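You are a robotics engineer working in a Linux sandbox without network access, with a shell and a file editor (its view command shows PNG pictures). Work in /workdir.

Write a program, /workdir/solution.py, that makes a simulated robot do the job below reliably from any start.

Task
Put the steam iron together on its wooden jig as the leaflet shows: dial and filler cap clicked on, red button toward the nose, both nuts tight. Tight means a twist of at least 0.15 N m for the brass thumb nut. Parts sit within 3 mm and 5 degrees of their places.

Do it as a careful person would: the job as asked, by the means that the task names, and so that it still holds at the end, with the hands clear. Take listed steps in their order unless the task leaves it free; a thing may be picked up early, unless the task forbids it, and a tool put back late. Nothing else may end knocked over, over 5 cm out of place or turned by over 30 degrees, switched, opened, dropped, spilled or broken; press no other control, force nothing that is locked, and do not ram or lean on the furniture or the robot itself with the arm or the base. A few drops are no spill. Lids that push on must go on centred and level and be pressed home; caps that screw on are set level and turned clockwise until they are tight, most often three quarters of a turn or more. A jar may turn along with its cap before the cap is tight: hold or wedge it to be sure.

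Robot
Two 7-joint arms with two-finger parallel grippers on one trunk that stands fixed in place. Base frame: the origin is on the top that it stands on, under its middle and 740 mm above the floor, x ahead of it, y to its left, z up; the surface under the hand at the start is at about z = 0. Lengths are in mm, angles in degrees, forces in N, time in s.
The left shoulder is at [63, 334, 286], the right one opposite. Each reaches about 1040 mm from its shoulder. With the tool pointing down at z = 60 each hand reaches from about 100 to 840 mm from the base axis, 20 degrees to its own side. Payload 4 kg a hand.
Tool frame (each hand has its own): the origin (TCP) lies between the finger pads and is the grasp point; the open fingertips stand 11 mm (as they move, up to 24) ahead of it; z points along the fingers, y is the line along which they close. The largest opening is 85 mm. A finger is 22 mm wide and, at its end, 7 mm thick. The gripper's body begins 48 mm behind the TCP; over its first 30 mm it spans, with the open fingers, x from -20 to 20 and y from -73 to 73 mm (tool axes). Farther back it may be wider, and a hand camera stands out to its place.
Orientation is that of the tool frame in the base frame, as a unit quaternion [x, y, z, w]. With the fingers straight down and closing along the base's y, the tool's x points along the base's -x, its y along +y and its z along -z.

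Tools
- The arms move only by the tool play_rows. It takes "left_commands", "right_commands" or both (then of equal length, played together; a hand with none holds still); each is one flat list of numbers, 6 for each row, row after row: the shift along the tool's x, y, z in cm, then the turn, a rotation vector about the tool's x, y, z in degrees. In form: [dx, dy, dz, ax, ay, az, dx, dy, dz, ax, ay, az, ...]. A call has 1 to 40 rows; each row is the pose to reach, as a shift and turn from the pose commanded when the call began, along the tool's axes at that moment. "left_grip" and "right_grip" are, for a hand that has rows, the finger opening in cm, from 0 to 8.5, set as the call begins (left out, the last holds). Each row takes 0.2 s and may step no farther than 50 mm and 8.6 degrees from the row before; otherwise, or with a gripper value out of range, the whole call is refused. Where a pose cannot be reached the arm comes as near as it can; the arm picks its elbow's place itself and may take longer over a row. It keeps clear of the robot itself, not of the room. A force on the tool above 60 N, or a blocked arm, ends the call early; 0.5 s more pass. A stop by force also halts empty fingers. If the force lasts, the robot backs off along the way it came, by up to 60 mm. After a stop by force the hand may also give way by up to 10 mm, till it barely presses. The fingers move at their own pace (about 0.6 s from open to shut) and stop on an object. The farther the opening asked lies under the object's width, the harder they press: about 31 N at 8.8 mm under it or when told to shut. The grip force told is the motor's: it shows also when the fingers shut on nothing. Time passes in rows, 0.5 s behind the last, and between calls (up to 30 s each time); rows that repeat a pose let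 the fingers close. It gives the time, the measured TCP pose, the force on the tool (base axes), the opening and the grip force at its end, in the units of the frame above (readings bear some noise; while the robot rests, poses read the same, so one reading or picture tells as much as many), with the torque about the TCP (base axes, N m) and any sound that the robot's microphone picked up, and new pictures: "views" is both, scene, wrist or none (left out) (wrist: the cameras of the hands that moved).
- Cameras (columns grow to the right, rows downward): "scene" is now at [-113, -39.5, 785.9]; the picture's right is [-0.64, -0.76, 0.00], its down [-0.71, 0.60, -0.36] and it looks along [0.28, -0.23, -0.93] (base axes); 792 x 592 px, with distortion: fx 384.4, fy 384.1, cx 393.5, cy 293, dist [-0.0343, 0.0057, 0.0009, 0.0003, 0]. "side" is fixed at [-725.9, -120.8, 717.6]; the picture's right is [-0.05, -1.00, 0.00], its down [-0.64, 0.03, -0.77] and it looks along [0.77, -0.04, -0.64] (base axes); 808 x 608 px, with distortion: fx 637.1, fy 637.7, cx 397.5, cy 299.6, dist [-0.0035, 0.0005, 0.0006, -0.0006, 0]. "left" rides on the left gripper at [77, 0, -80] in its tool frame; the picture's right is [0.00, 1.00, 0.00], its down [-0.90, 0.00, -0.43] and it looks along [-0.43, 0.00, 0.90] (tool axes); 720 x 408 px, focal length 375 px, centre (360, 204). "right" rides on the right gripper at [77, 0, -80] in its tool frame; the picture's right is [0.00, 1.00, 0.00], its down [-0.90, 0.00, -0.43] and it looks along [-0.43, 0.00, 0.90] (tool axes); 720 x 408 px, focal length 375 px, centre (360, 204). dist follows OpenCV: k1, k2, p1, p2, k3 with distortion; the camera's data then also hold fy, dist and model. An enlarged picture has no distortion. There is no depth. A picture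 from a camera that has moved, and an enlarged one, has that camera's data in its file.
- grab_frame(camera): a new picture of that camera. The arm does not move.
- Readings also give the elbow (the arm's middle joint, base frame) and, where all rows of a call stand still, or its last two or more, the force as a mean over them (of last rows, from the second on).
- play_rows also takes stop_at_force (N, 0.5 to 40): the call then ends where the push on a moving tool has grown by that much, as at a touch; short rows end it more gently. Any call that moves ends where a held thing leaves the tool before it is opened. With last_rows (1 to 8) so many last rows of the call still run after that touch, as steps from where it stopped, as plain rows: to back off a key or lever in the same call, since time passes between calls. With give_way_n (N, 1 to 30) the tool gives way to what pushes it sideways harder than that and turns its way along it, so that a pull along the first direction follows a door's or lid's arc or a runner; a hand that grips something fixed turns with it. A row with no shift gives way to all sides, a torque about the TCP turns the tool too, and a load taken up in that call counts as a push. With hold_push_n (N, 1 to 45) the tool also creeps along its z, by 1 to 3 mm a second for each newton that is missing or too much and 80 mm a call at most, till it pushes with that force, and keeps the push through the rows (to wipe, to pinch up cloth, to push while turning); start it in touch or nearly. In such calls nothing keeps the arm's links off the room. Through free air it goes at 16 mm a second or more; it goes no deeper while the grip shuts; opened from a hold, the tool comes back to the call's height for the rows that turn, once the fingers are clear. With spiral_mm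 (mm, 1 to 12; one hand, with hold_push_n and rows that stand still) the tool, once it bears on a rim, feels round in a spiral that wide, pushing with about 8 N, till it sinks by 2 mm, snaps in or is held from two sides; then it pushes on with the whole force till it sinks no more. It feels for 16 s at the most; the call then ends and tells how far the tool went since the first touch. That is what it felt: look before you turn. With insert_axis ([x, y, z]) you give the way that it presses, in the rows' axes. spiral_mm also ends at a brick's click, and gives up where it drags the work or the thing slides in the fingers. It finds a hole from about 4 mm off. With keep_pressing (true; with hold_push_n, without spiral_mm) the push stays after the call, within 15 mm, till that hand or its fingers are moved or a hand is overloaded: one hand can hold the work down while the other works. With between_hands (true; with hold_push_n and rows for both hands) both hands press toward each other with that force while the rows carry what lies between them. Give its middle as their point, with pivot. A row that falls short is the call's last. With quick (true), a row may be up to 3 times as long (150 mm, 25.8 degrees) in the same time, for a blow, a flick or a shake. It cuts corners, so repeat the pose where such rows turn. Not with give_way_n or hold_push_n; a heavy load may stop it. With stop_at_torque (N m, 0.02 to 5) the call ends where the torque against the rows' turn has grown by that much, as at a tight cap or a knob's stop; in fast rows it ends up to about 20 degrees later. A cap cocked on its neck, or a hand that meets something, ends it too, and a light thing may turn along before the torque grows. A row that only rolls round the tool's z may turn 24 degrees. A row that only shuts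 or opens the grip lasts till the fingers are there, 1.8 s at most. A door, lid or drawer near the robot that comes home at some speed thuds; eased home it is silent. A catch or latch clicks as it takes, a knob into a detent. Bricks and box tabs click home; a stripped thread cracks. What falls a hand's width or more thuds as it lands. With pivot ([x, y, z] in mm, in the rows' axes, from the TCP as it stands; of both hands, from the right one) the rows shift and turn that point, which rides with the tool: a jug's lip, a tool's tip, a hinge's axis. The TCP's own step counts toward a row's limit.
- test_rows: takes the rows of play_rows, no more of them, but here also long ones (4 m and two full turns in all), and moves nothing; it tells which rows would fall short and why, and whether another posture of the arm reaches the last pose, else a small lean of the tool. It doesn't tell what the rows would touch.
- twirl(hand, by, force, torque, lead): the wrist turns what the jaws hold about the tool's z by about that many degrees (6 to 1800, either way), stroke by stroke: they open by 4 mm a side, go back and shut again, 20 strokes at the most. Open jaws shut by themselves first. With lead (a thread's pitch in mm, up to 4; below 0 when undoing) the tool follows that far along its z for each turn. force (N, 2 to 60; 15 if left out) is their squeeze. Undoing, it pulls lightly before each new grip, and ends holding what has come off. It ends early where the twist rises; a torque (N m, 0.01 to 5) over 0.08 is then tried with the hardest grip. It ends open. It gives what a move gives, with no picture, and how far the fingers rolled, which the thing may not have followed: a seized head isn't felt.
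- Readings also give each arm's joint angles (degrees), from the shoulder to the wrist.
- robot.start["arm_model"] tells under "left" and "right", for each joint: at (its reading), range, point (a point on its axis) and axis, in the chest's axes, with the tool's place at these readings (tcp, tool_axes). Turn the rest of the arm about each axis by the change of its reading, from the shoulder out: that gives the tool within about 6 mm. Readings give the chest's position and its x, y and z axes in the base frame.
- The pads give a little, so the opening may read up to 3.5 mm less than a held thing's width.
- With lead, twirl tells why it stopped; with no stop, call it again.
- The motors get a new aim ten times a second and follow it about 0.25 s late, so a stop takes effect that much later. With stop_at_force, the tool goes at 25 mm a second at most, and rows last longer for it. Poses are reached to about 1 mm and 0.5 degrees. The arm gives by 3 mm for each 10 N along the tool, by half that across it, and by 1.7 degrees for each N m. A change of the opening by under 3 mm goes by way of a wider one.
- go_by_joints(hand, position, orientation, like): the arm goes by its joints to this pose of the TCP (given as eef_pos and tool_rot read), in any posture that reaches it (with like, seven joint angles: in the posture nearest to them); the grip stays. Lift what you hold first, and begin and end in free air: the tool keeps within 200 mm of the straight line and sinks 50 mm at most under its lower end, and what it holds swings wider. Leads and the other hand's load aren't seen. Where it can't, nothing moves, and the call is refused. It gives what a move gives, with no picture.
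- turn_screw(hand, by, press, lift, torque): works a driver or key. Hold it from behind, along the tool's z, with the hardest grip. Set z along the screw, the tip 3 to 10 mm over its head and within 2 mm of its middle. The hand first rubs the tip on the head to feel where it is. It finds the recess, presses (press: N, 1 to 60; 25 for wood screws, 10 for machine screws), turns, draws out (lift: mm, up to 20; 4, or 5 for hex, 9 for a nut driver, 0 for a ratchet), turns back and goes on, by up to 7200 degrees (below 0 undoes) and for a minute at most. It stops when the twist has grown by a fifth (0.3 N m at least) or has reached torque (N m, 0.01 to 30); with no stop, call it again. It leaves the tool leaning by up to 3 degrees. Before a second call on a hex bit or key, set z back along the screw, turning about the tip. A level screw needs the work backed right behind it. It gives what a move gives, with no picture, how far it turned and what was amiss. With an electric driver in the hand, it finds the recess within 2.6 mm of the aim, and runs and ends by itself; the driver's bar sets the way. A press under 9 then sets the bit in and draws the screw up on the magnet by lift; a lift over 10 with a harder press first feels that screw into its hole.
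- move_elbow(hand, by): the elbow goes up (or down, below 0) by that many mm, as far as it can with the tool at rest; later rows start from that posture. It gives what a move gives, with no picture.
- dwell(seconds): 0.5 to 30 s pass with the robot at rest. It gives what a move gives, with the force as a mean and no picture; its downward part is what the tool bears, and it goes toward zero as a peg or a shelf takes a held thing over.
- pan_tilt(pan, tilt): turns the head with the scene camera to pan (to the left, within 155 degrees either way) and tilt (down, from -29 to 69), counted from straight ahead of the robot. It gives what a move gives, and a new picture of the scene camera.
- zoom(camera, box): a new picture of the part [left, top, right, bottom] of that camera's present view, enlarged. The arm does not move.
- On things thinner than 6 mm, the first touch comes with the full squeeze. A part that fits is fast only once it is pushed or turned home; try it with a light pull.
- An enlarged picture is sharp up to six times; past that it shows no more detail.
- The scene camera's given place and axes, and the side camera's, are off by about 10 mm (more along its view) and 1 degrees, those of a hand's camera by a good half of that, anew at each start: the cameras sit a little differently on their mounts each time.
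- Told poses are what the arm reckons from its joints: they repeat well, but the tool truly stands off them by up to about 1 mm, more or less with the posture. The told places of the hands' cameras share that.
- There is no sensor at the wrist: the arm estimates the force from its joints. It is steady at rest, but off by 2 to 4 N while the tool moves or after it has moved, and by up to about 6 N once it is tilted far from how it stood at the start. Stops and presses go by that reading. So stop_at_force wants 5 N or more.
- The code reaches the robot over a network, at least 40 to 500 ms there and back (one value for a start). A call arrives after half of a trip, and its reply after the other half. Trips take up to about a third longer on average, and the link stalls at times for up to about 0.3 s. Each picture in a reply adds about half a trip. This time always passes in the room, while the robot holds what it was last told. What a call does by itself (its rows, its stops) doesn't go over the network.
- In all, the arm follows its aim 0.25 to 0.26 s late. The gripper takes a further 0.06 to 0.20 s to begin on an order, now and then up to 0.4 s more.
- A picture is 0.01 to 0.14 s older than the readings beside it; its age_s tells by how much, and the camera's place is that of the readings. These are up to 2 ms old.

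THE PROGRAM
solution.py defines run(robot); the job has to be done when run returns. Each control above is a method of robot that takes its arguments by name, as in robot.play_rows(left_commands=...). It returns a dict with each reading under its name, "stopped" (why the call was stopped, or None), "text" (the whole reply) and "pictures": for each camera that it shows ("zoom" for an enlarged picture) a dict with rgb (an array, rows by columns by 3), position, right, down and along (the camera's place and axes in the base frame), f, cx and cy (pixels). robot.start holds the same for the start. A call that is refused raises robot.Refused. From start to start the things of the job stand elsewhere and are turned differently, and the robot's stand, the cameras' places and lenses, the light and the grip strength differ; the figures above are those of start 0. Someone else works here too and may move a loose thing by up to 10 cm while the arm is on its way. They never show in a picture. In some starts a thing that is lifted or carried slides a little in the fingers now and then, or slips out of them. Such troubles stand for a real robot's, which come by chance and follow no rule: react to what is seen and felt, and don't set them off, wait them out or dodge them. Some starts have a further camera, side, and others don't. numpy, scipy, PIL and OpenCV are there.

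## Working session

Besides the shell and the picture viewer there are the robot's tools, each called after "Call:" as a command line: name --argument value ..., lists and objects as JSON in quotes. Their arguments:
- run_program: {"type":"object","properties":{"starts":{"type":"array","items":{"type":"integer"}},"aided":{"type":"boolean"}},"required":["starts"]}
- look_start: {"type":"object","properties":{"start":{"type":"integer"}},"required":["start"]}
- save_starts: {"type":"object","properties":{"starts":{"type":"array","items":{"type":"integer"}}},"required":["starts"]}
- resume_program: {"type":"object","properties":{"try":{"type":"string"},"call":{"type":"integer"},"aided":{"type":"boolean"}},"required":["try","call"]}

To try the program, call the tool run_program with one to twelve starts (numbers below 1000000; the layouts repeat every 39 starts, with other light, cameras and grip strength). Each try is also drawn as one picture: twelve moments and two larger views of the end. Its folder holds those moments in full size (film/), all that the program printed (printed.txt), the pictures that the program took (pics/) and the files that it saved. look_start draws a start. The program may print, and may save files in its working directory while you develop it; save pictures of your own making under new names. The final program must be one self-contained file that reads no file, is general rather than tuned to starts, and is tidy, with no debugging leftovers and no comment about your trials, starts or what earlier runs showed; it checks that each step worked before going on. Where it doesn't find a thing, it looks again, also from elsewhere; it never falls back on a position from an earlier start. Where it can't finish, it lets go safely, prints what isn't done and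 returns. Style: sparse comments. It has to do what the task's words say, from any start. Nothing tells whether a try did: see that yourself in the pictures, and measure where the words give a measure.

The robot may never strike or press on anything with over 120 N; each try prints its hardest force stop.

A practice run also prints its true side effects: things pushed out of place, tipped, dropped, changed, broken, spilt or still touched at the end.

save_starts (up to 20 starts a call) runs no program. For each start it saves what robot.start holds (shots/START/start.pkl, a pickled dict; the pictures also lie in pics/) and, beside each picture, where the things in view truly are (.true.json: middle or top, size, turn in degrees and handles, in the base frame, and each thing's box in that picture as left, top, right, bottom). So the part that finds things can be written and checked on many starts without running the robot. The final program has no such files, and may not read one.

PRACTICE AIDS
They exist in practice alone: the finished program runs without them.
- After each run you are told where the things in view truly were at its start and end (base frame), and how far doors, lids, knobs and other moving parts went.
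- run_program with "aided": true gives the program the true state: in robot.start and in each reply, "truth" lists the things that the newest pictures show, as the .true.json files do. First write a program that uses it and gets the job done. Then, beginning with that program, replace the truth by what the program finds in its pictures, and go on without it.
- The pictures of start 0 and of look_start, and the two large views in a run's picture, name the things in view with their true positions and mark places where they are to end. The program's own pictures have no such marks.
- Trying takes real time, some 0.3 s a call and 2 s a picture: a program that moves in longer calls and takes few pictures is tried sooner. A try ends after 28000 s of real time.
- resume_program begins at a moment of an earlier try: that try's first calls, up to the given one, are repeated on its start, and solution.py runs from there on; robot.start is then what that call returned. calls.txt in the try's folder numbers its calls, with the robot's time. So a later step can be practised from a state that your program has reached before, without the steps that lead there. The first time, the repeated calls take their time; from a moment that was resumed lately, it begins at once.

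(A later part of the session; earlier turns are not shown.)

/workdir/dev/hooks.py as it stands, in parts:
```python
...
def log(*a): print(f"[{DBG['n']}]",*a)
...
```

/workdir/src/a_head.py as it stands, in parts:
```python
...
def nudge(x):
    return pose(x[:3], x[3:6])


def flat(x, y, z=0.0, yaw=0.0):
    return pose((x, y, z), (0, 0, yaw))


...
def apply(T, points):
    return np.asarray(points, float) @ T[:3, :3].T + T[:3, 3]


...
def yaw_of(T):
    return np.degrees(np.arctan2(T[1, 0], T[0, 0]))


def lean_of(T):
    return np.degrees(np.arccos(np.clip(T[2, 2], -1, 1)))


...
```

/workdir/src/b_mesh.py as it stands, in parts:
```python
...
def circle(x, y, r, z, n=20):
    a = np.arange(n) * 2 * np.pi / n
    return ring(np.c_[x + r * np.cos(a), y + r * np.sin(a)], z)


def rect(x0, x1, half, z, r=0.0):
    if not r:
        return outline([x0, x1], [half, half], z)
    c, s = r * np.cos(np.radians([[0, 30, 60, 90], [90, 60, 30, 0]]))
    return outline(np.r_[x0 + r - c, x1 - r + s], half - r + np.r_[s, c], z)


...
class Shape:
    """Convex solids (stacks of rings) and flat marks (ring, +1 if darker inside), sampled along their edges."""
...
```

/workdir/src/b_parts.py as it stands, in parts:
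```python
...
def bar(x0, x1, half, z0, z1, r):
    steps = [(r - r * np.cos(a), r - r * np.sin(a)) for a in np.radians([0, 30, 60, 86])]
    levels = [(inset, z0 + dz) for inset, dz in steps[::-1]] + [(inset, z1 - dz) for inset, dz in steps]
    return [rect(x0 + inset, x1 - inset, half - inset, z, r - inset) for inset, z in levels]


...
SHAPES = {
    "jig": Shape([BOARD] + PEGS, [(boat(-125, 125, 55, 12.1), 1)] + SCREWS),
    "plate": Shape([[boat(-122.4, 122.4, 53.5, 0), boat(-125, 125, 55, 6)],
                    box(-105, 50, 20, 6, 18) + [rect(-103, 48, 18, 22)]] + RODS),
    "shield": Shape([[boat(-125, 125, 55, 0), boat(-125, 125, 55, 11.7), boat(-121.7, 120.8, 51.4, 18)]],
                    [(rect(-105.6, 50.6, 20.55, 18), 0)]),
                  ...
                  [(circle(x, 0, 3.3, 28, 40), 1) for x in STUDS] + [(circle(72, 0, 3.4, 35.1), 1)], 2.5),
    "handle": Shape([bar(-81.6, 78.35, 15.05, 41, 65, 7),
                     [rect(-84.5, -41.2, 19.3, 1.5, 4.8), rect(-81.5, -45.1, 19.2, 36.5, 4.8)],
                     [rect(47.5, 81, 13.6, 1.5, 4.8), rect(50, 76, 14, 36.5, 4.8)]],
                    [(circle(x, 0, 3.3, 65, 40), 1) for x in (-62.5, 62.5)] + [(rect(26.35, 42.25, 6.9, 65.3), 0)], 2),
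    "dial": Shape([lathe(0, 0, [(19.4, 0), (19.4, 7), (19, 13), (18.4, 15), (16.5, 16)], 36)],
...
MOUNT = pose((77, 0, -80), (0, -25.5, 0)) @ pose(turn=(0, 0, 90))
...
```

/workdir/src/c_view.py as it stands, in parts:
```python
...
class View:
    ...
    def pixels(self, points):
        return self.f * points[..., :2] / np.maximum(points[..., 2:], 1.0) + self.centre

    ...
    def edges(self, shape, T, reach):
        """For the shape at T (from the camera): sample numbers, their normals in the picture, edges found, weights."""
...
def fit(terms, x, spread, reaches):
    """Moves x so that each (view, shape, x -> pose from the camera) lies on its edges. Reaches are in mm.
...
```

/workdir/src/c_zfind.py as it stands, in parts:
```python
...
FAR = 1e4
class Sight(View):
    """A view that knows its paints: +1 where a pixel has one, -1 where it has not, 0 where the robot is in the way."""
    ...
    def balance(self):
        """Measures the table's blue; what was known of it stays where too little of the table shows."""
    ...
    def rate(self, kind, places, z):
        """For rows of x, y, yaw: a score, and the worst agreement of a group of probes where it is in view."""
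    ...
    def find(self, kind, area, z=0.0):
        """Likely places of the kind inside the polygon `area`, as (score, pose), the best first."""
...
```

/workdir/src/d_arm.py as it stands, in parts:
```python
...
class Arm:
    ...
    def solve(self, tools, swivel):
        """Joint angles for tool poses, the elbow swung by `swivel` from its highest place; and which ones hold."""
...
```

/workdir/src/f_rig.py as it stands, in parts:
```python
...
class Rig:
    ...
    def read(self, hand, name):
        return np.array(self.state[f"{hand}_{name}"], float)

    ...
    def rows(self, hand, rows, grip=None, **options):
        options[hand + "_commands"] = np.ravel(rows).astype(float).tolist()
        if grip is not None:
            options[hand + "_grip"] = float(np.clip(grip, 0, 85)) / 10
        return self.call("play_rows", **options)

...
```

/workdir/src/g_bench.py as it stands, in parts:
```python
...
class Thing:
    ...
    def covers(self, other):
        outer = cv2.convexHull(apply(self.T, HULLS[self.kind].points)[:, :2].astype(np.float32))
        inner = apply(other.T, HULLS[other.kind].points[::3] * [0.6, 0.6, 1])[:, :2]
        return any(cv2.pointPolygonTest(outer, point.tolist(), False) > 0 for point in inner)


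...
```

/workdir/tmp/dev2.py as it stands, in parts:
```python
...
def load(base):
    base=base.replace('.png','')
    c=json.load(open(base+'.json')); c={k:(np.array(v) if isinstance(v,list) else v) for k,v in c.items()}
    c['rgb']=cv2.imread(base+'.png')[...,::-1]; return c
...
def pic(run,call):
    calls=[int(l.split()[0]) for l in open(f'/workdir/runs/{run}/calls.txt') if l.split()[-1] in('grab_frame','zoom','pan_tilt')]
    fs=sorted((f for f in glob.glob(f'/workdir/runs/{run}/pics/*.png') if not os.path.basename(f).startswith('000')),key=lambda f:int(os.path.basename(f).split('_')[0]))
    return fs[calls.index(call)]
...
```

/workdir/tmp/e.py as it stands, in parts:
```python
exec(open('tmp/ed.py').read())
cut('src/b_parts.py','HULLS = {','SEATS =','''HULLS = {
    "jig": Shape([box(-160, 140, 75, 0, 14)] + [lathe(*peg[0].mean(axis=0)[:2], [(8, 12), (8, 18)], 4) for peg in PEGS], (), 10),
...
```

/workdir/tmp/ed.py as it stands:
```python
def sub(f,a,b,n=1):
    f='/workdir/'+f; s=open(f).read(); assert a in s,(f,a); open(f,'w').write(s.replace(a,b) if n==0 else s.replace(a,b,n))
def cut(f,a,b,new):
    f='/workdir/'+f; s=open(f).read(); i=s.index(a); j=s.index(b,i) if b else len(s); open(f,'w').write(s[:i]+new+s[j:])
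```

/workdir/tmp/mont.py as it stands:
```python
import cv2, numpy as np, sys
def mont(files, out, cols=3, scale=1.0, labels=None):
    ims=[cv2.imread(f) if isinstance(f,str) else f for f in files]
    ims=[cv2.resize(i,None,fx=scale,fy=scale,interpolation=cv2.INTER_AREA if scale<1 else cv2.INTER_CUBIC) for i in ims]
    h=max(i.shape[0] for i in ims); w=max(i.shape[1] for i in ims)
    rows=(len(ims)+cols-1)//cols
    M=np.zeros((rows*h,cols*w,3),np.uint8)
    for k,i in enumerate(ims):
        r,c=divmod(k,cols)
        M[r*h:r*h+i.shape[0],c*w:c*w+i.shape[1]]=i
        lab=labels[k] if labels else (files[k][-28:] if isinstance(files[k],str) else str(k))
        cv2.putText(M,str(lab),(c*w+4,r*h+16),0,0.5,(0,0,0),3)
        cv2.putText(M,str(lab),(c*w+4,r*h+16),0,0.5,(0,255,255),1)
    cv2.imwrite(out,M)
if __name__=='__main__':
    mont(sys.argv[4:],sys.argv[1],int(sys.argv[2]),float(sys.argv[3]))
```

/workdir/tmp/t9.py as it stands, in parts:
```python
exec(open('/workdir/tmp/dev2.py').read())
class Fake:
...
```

View /workdir/tmp/v.png

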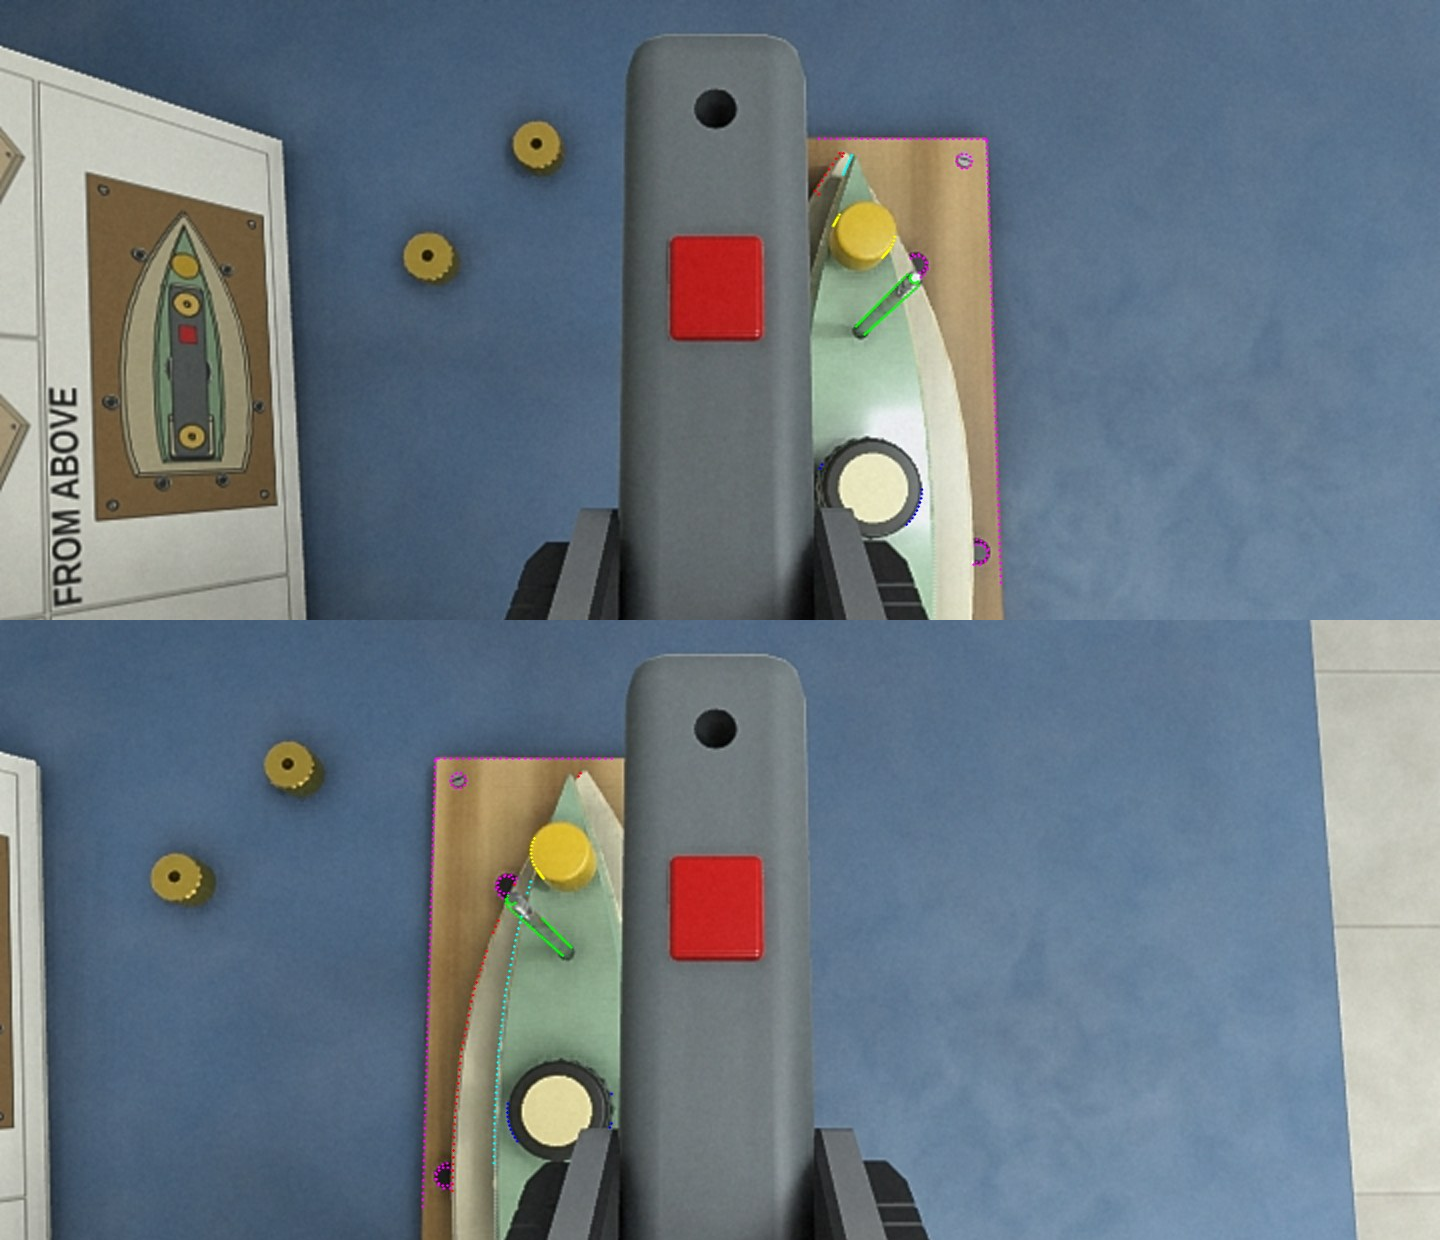

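```bash
cd /workdir && cat > tmp/tilt.py <<'E'
import re,glob,sys
for kind in sys.argv[2:]:
  for f in sorted(glob.glob(f'/workdir/runs/{sys.argv[1]}*/log.txt')):
    L=open(f).read().split('\n'); o=[]
    for a,b in zip(L,L[1:]):
        m=re.match(r'\[(\d+)\]\s+held (\w+) ([\d.]+) (\d+) \[(.*?)\]',a)
        t=re.match(r'\s+TRUE \[.*?\] \S+ (\d+) \[(\S+), (\S+)\] est \[(.*?)\] \S+ (\S+)',b)
        if m and t and m[2]==kind: o.append((f'|{m[1]}:' if float(t[2])<3 else '')+f'{t[1]}/{t[5]}')
    print(kind,f.split('/')[-2][4:],' '.join(o[:13]))
E
python tmp/tilt.py 014 handle tank; grep -A30 "step handle" runs/014_start30/log.txt | grep -A1 "held" | cut -c1-150 | head -12
```

```text
handle start1 |287:0/0.1 0/0.4 0/1.2 |311:0/0.1 1/0.5 0/0.3 1/0.3 1/0.2 0/0.3 1/0.2 0/0.2 0/0.2 0/0.3
handle start15 |431:0/0.1 0/0.5 2/1.9 |454:0/0.0 1/0.5 0/0.3 0/0.4 1/0.3 0/0.4 0/0.4 0/0.4 1/0.3 0/0.4
handle start17 |308:0/0.2 0/2.6 3/1.1 1/2.1 3/1.0 2/2.1 0/1.0 1/0.4 1/0.1 1/0.4 0/0.3 0/0.1 1/0.4
handle start19 
handle start20 |303:0/0.1 1/0.9 0/0.5 0/0.6 0/0.7 0/0.2 0/0.2 0/0.1 0/0.2 0/0.4 0/0.3 0/0.3 0/1.5
handle start27 |299:0/0.1 0/0.3 1/0.4 1/0.4 0/2.1 1/0.7 2/0.4 1/0.4 1/0.4 0/0.7 0/0.1 1/0.6 5/4.5
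handle start30 |318:0/0.1 1/1.4 2/0.2 1/0.6 1/0.6 2/0.1 2/0.0 2/0.1 2/0.2 1/0.8 2/0.4 1/0.7 2/0.2
handle start31 
handle start33 |339:0/0.2 0/0.5 1/0.8 |362:0/0.1 0/0.4 1/0.4 1/0.2 0/0.1 0/0.0 1/0.4 0/0.1 0/0.1 1/0.4
handle start4 |325:0/0.1 0/1.5 2/0.7 2/1.3 1/1.2 2/0.5 2/0.2 2/0.1 1/0.4 1/0.2 0/0.4 0/0.1 1/0.9
handle start5 |282:0/0.0 1/0.7 0/0.2 0/0.5 0/1.0 1/0.1 1/0.0 1/0.1 1/0.5 0/0.2 0/0.3 0/0.4 0/0.5
handle start8 |260:0/0.0 0/3.6 3/1.2 3/1.2 3/0.7 2/0.8 2/0.6 1/0.3 0/0.2 0/0.5 1/0.6 0/0.2 0/0.2
tank start1 |162:0/0.2 1/0.6 0/0.2 0/0.2 1/0.5 0/0.2 0/0.5 0/0.3 0/0.2 0/0.2 0/0.2 0/0.3 0/0.1
tank start15 |261:0/0.1 0/0.1 2/2.0 2/2.0 0/0.1 0/0.2 0/0.6 0/0.3 0/0.1 1/0.6 0/0.4 0/0.1 0/0.2
tank start17 |179:0/0.1 1/0.5 1/1.5 1/1.4 0/0.1 0/0.1 1/0.4 1/0.4 0/0.3 0/0.3 1/0.3 1/0.2 0/0.2
tank start19 |205:0/0.1 0/0.2 0/0.3 0/0.5 0/0.3 0/0.3 0/2.0 2/1.5 0/0.0 0/0.0 0/0.4 0/0.5 0/0.1
tank start20 |186:0/0.1 1/0.4 0/0.1 0/0.0 0/0.0 0/0.0 0/0.3 0/0.3 0/0.3 0/0.4 0/0.2 0/0.5 0/0.4
tank start27 |180:0/0.1 0/0.5 0/0.4 0/0.4 1/0.8 0/0.4 0/0.1 1/0.7 1/0.6 0/0.3 0/0.3 1/0.8 0/0.4
tank start30 |173:0/0.1 1/0.5 0/0.2 0/0.2 0/0.3 0/0.3 0/0.2 0/0.2 0/0.2 0/0.2 1/0.4 0/0.2 0/0.1
tank start31 |230:0/0.1 0/0.1 0/0.1 0/0.1 0/0.1 0/0.1 0/0.1 0/0.2 0/0.4 0/0.4 0/0.1 0/0.2 0/0.1
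tank start33 |154:0/0.1 0/0.5 0/0.1 0/0.1 0/0.1 0/0.2 0/0.1 0/0.1 0/0.2 0/0.2 0/0.3 0/0.3 0/0.2
tank start4 |201:0/0.1 0/0.4 0/0.1 0/0.3 0/0.3 0/0.1 0/0.1 0/0.1 0/0.4 0/0.2 0/0.3 1/0.7 0/0.2
tank start5 |162:0/0.1 0/0.2 0/0.4 0/0.5 0/0.6 0/0.1 0/0.2 0/0.4 0/0.2 0/0.2 0/0.3 0/0.3 0/0.2
tank start8 |151:0/0.1 0/0.3 0/0.3 0/0.4 0/0.1 1/0.6 0/0.3 0/0.3 0/0.3 0/0.4 0/0.4 1/0.5 0/0.4
[318]   held handle 0.74 180 [ 1.39 -2.63  0.05  0.   -0.    0.57] start 8
      TRUE [944.0, 139.0] -28.0 0 [0.0, 66.0] est [945.41 134.7    0.11] -27.6 0.1
[321]   held handle 0.94 167 [-1.49 -0.02 -1.45 -0.01  1.73  0.01] start 0
      TRUE [908.0, 159.0] -28.0 1 [123.0, 190.0] est [909.57 154.93 124.55] -27.6 1.4
[327]   held handle 0.95 167 [-0.13 -0.05  0.11 -0.01  0.1   0.01] start 0
      TRUE [578.0, 19.0] 0.0 2 [187.0, 260.0] est [579.29  16.14 191.3 ] -0.0 0.2
[329]   held handle 0.94 166 [ 0.59 -0.04 -1.26 -0.01 -0.58  0.01] start 0
      TRUE [579.0, -99.0] 0.0 1 [188.0, 258.0] est [ 579.9  -102.6   191.83] 0.0 0.6
--
[333]   held handle 0.93 166 [-0.55 -0.06  1.21 -0.01  0.55  0.02] start 0
      TRUE [580.0, -40.0] 0.0 1 [152.0, 222.0] est [582.13 -42.74 153.62] 0.0 0.6
--
```

```bash
cd /workdir && grep "held handle" runs/014_start8/log.txt | head -3; grep "held handle" runs/014_start17/log.txt | head -3; python - <<'E'
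exec(open('tmp/dev2.py').read())
ims=[cv2.imread(f)[:,420:1020] for f in ['runs/014_start8/d260_held.jpg','runs/014_start8/d263_held.jpg','runs/014_start17/d311_held.jpg']]
cv2.imwrite('tmp/v.png',np.hstack(ims))
E
```

```text
[260]   held handle 0.61 138 [ 1.24 -0.82  0.06  0.   -0.01 -0.19] start 8
[263]   held handle 0.73 128 [ 0.46 -0.01 -5.82  0.   -3.31  0.  ] start 0
[267]   held handle 0.68 128 [-0.01 -0.01 -0.59  0.   -0.92  0.01] start 0
[308]   held handle 0.65 128 [ 1.9   1.02  0.07 -0.   -0.01 -0.44] start 8
[311]   held handle 0.71 129 [ 0.35  0.05 -5.08  0.   -2.55  0.01] start 0
[317]   held handle 0.68 129 [ 0.09  0.04 -1.88 -0.   -1.2   0.01] start 0
```

View /workdir/tmp/v.png

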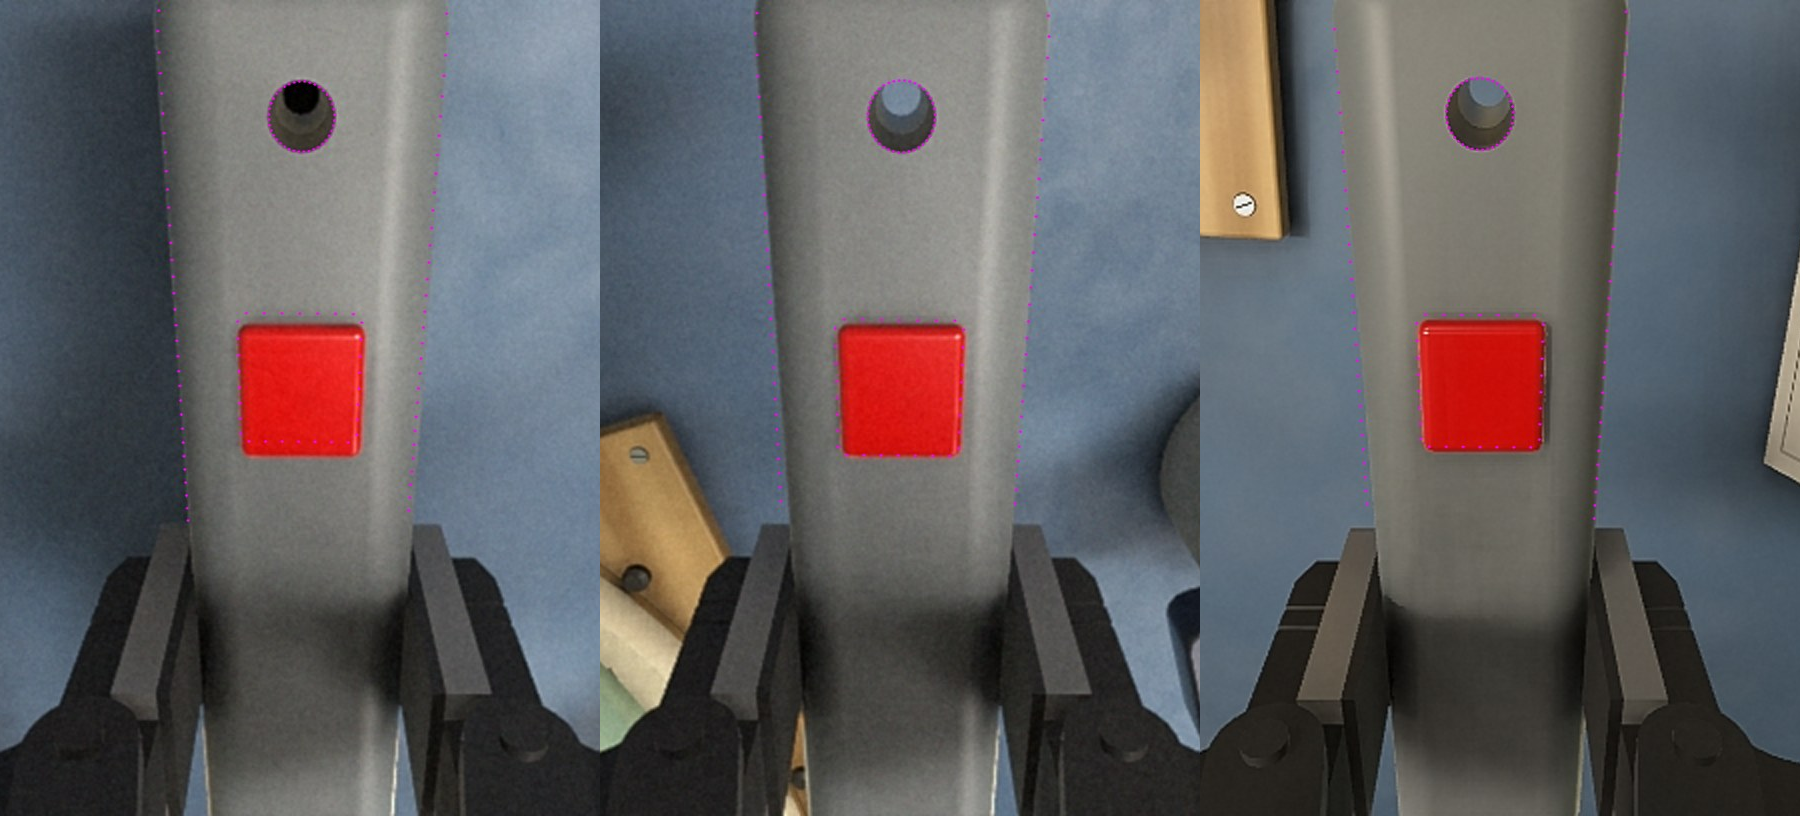

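```bash
cd /workdir && cat >> tmp/dev2.py <<'E'
def snapped(run,call,name):
    d=pickle.load(open(f'/workdir/runs/{run}/d{call:03d}_{name}.pkl','rb'))
    if name=='insp0':
        k=call
        while True:
            k-=1
            try:
                f=pic(run,k); break
            except ValueError: pass
    else: f=pic(run,call)
    s=Sight(load(f)); s.T=d['T']; s.camera='left'
    s.depth=np.where(cv2.imdecode(d['mask'],0)>0,FAR,0).astype(np.float32)
    assert abs(s.f-d['f'])<1
    return s,d['items']
E
cat > tmp/hf.py <<'E'
exec(open('/workdir/tmp/dev2.py').read())
items=[]
for f in sorted(glob.glob('runs/01[34]_start*/log.txt')):
    run=f.split('/')[1]; L=open(f).read().split('\n'); on=False
    for a,b in zip(L,L[1:]):
        if 'KEEP step' in a: on='handle' in a
        m=re.match(r'\[(\d+)\]\s+(held|close) ',a); t=re.match(r'\s+TRUE \[.*?\] \S+ (\d+) \[(\S+), (\S+)\]',b)
        if on and m and t and float(t[2])<1.5 and t[1]=='0':
            try: s,it=snapped(run,int(m[1]),m[2])
            except Exception as e: print(run,m[1],repr(e)); continue
            W=s.T@it[0][1]; items.append((run,int(m[1]),m[2],s,flat(*W[:2,3],0,yaw_of(W))))
print(len(items)); pickle.dump([(r,c,n,W) for r,c,n,s,W in items],open('tmp/hitems.pkl','wb'))
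def build(p,counts):
    x0,x1,half,z1,r,hr,hz,b0,b1,bh,bz=p
    return Shape([bar(x0,x1,half,41,z1,r)],[(circle(x,0,hr,hz,40),1) for x in(-62.5,62.5)]+[(rect(b0,b1,bh,bz,0.8),0)],1.5,counts)
p0=np.array([-81.6,78.35,15.05,65,7,3.3,65,26.35,42.25,6.9,65.3]); p=p0.copy(); n=len(p); X=np.zeros((len(items),6))
SP=np.array([5,5,.5,.2,.2,3.])
for reach in(2.5,2,1.5,1,.8,.6,.6):
    sh=build(p,None); ds=[build(p+1e-3*e,sh.counts) for e in np.eye(n)]; rows=[];R=[];Wt=[];Ls=[]
    for k,(run,c,nm,s,W) in enumerate(items):
        P=lambda x:inv(s.T)@W@nudge(x); T=P(X[k])
        px=np.clip(reach*s.f/np.median(apply(T,sh.points)[:,2]),2,45); i,nr,uv,w=s.edges(sh,T,px)
        res=lambda S,T:((s.pixels(apply(T,S.points[i]))-uv)*nr).sum(1)
        r=res(sh,T); J=np.zeros((len(r),n+6*len(items)))
        for j in range(n): J[:,j]=(res(ds[j],T)-r)/1e-3
        for j in range(6): J[:,n+6*k+j]=(res(sh,P(X[k]+1e-3*np.eye(6)[j]))-r)/1e-3
        rows.append(J);R.append(r);Wt.append(w*.3);Ls.append(np.full(len(r),px))
    J,r,w0,Lm=map(np.concatenate,(rows,R,Wt,Ls)); mv=np.zeros(J.shape[1]); P=np.r_[np.full(n,1/4),np.tile(SP**-2,len(items))]
    for width in(1.2,.9,.7,.6,.6):
        w=w0*np.maximum(0,1-((r+J@mv)/(width*Lm))**2)**2
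        H=J.T@(J*w[:,None])+np.diag(P); mv=-np.linalg.solve(H,J.T@(w*r)+P*np.r_[p-p0,X.ravel()])
    p=p+mv[:n]; X+=mv[n:].reshape(-1,6)
    print(reach,p,'rms',np.sqrt((w*(r+J@mv)**2).sum()/w.sum()).round(2))
print('se',np.sqrt(np.diag(inv(H)))[:n])
for (run,c,nm,s,W),x in zip(items,X): print(run,c,nm,x,'lean',round(lean_of(s.T@np.diag([1,-1,-1,1]))))
E
python tmp/hf.py
```

```text
38
2.5 [-81.67  78.72  15.06  66.76   7.43   3.19  66.58  25.57  41.52   6.84  67.2 ] rms 0.53
2 [-81.61  78.72  15.05  66.79   7.33   3.23  66.63  25.56  41.55   6.87  67.24] rms 0.45
1.5 [-81.59  78.7   15.03  66.84   7.3    3.23  66.68  25.54  41.54   6.87  67.27] rms 0.4
1 [-81.55  78.66  15.01  66.84   7.2    3.24  66.73  25.5   41.53   6.87  67.26] rms 0.34
0.8 [-81.53  78.62  15.01  66.89   7.17   3.24  66.77  25.46  41.51   6.87  67.2 ] rms 0.3
0.6 [-81.52  78.62  15.    66.91   7.17   3.23  66.78  25.46  41.51   6.87  67.21] rms 0.29
0.6 [-81.51  78.61  15.    66.92   7.15   3.23  66.79  25.46  41.51   6.87  67.21] rms 0.29
se [0.07 0.19 0.03 0.18 0.14 0.02 0.11 0.06 0.06 0.03 0.12]
013_start21 257 close [ 1.34 -0.84 -0.43  0.01 -0.03 -0.14] lean 48
013_start21 276 close [ 1.    0.07 -0.02 -0.02  0.01  0.07] lean 23
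013_start21 281 held [ 0.95  0.3  -0.08 -0.01 -0.02  0.15] lean 22
013_start21 301 close [-1.72  0.26 -0.24  0.    0.03 -0.01] lean 25
013_start21 306 close [-0.19 -0.06 -0.2  -0.    0.01 -0.02] lean 25
013_start21 311 held [-0.16  0.51  0.07  0.03 -0.02  0.2 ] lean 25
013_start28 278 close [ 1.7   0.05  0.12 -0.01  0.    0.03] lean 26
013_start28 283 held [ 0.33  0.39  0.18 -0.01 -0.02 -0.38] lean 26
014_start1 267 close [ 0.33 -0.02  0.16 -0.01  0.02  0.07] lean 11
014_start1 282 close [ 0.01 -0.04 -0.13 -0.    0.01  0.02] lean 1
014_start1 287 held [ 0.58 -0.02 -0.13 -0.   -0.02 -0.06] lean 1
014_start1 306 close [-0.07 -0.01 -0.3  -0.   -0.04 -0.06] lean 26
014_start1 311 held [-0.1   0.07 -0.51 -0.01 -0.03  0.05] lean 25
014_start15 426 close [ 1.   -0.03 -0.36 -0.02 -0.04  0.01] lean 23
014_start15 431 held [ 1.15 -0.07 -0.28 -0.   -0.05  0.05] lean 23
014_start15 449 close [-2.4  -0.01  0.41 -0.   -0.02 -0.06] lean 26
014_start15 454 held [-0.03  0.31  0.41  0.    0.11 -0.06] lean 25
014_start17 303 close [ 2.14 -0.02  0.35 -0.02 -0.02  0.  ] lean 25
014_start17 308 held [ 0.16 -0.81  0.51 -0.04 -0.06  0.4 ] lean 25
014_start20 298 close [ 1.5  -0.01 -0.12  0.01 -0.03 -0.05] lean 26
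014_start20 303 held [ 1.33  0.19 -0.1   0.    0.01 -0.35] lean 26
014_start27 294 close [-0.18  0.   -0.39  0.01  0.03 -0.01] lean 25
014_start27 299 held [-0.09 -0.01 -0.52  0.01 -0.02 -0.03] lean 25
014_start30 313 close [-1.34 -0.03  0.52 -0.01 -0.04 -0.02] lean 10
014_start30 318 held [-1.1   0.21  0.21 -0.02 -0.05 -0.35] lean 11
014_start30 402 close [ 0.03  0.01  0.14  0.    0.05 -0.02] lean 26
014_start30 408 held [ 0.15 -0.48  0.24  0.02 -0.04  0.48] lean 26
014_start33 318 close [ 0.02  0.68 -0.04 -0.05 -0.13 -0.38] lean 48
014_start33 334 close [ 0.65 -0.07  0.42 -0.   -0.   -0.03] lean 1
014_start33 339 held [ 0.76 -0.17  0.12 -0.02  0.01 -0.03] lean 1
014_start33 357 close [-0.12  0.09  0.32  0.   -0.02 -0.01] lean 25
014_start33 362 held [-0.29  0.07  0.3   0.02  0.08 -0.09] lean 26
014_start4 320 close [-0.03 -0.08  0.2  -0.   -0.03 -0.02] lean 25
014_start4 325 held [-0.55 -0.71  0.3   0.01  0.05 -0.61] lean 25
014_start5 277 close [ 1.36  0.11  0.3   0.01  0.04 -0.01] lean 20
014_start5 282 held [-0.22  0.2   0.12  0.01 -0.03 -0.04] lean 19
014_start8 255 close [ 1.51 -0.   -0.13  0.03 -0.05 -0.05] lean 25
014_start8 260 held [ 0.1  -0.51  0.35  0.05 -0.03  0.54] lean 24
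```

```bash
cd /workdir && cat > tmp/e1.py <<'E'
exec(open('/workdir/tmp/ed.py').read())
sub('src/b_parts.py','''Shape([bar(-81.6, 78.35, 15.05, 41, 65, 7),''','''Shape([bar(-81.5, 78.6, 15, 42.5, 66.9, 7.15),''')
sub('src/b_parts.py','''[(circle(x, 0, 3.3, 65, 40), 1) for x in (-62.5, 62.5)] + [(rect(26.35, 42.25, 6.9, 65.3), 0)], 2),''',
'''[(circle(x, 0, 3.23, 66.8, 24), 0) for x in (-62.5, 62.5)] + [(rect(25.5, 41.5, 6.87, 67.2), 0)], 1.5),''')
E
python tmp/e1.py; cat > tmp/hf2.py <<'E'
exec(open('/workdir/tmp/dev2.py').read())
sh=SHAPES['handle']; o=[]
for run,c,nm,W in pickle.load(open('tmp/hitems.pkl','rb')):
    if nm!='held': continue
    s,it=snapped(run,c,nm); seen=inv(s.T)@W
    x,s0,_,_=fit([(s,sh,lambda x:seen@nudge(x))],np.zeros(6),[3,3,.15,.05,.05,3],(4,2.5,1.5,1,.7)); seen=seen@nudge(x)
    cam=MOUNT; pl=lambda x:inv(cam)@nudge(x)@cam@seen
    x,s1,_,se=fit([(s,sh,pl)],np.zeros(6),[3,.1,3,.05,3,.05],(4,2.5,1.5,1,.7))
    s2,it=snapped(run,c+3,nm)
    x2,s3,_,se=fit([(s2,sh,pl)],np.zeros(6),[3,.1,3,.05,3,.05],(4,2.5,1.5,1,.7))
    print(run,round(s0,2),round(s1,2),x[[0,2,4]],round(s3,2),x2[[0,2,4]],se[[0,2,4]])
E
python tmp/hf2.py
```

```text
013_start21 0.96 0.97 [ 0.69 -0.56 -0.67] 0.96 [-0.45  0.43  0.41] [0.52 0.43 0.51]
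013_start21 0.77 0.89 [ 0.11 -0.77 -0.19] 0.89 [ 0.02  0.43 -0.06] [0.06 0.21 0.09]
013_start28 0.99 0.99 [ 0.06 -0.32 -0.06] 0.99 [ 0.06 -0.31 -0.11] [0.12 0.49 0.57]
014_start1 0.92 0.94 [ 0.05 -0.75 -0.  ] 0.89 [-0.15  0.13  0.28] [0.2  0.22 0.33]
014_start1 0.72 0.82 [0.11 0.34 0.69] 0.85 [-0.12  0.91 -0.26] [0.06 0.14 0.1 ]
014_start15 0.94 0.98 [ 0.02  0.36 -0.09] 0.97 [-0.42  0.77  0.33] [0.46 0.39 0.43]
014_start15 0.8 0.85 [ 0.05 -0.27  0.48] 0.89 [-0.1   0.1   0.04] [0.05 0.11 0.12]
014_start17 1.0 1.0 [ 0.13 -0.52  0.08] 0.94 [-0.15 -0.67 -1.09] [0.08 0.46 0.54]
014_start20 0.91 0.91 [-0.04  0.6   0.58] 0.92 [-0.16 -0.58 -1.59] [0.09 0.58 0.64]
014_start27 0.8 0.93 [-0.04 -0.69  0.03] 0.97 [-0.04  0.91  0.05] [0.06 0.13 0.08]
014_start30 0.97 0.99 [ 0.09 -0.61 -0.02] 1.0 [ 0.2  -0.81 -0.2 ] [0.28 0.51 0.31]
014_start30 0.99 1.0 [ 0.07 -0.17  0.25] 0.95 [-0.07 -0.79 -0.84] [0.07 0.47 0.54]
014_start33 0.96 0.95 [ 0.14 -1.26 -0.1 ] 0.95 [ 0.39 -1.31 -0.56] [0.22 0.19 0.31]
014_start33 0.97 0.99 [-0.   -0.28  0.49] 1.0 [-0.09 -0.09  0.28] [0.08 0.13 0.15]
014_start4 0.87 0.83 [ 0.56 -0.23  1.78] 0.91 [-0.28 -0.75 -0.57] [0.09 0.42 0.35]
014_start5 0.94 0.94 [-0.16  0.79  1.17] 1.0 [-0.   -0.06  0.25] [0.17 0.82 0.82]
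014_start8 1.0 1.0 [ 0.07 -0.57 -0.28] 0.99 [-0.02 -0.47 -0.47] [0.07 0.44 0.5 ]
```

```bash
cd /workdir && python - <<'E'
exec(open('tmp/dev2.py').read())
ims=[cv2.resize(cv2.imread(f)[:,320:1120],None,fx=.55,fy=.55,interpolation=cv2.INTER_AREA) for f in ['runs/014_start17/d258_held.jpg','runs/014_start33/d235_held.jpg','runs/014_start4/d141_held.jpg']]
cv2.imwrite('tmp/v.png',np.hstack(ims))
d=pickle.load(open('runs/014_start31/k73.pkl','rb'))
for c in (45,49,58,72):
    try: f=pic('014_start31',c)
    except ValueError: print(c,'none'); continue
    s=Sight(load(f)); cam='scene' if 'scene' in f else 'left' if 'left' in f else 'right'; s.T=d['rig']['frame'][cam]@s.T@d['rig']['lens'][cam]; s.balance()
    print(c,cam,[(round(a,2),T[:2,3],round(yaw_of(T))) for a,T in s.find('handle',d['bench']['area'])],s.rate('handle',np.array([[743,53,-65.]]),0))
a=Thing('handle',flat(743,53,0,-65)); b=Thing('jig',d['bench']['jig']); print(a.covers(b),b.covers(a))
E
```

```text
45 scene [(np.float64(0.8), array([744.09,  49.77]), -70)] (array([0.8]), array([0.67]))
49 scene [(np.float64(0.9), array([740.53,  48.11]), -70)] (array([0.8]), array([0.67]))
58 right [(np.float64(0.9), array([745.15,  48.99]), -59)] (array([0.8]), array([0.67]))
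72 left [(np.float64(0.9), array([739.53,  47.53]), -62)] (array([0.44]), array([0.]))
False True
```

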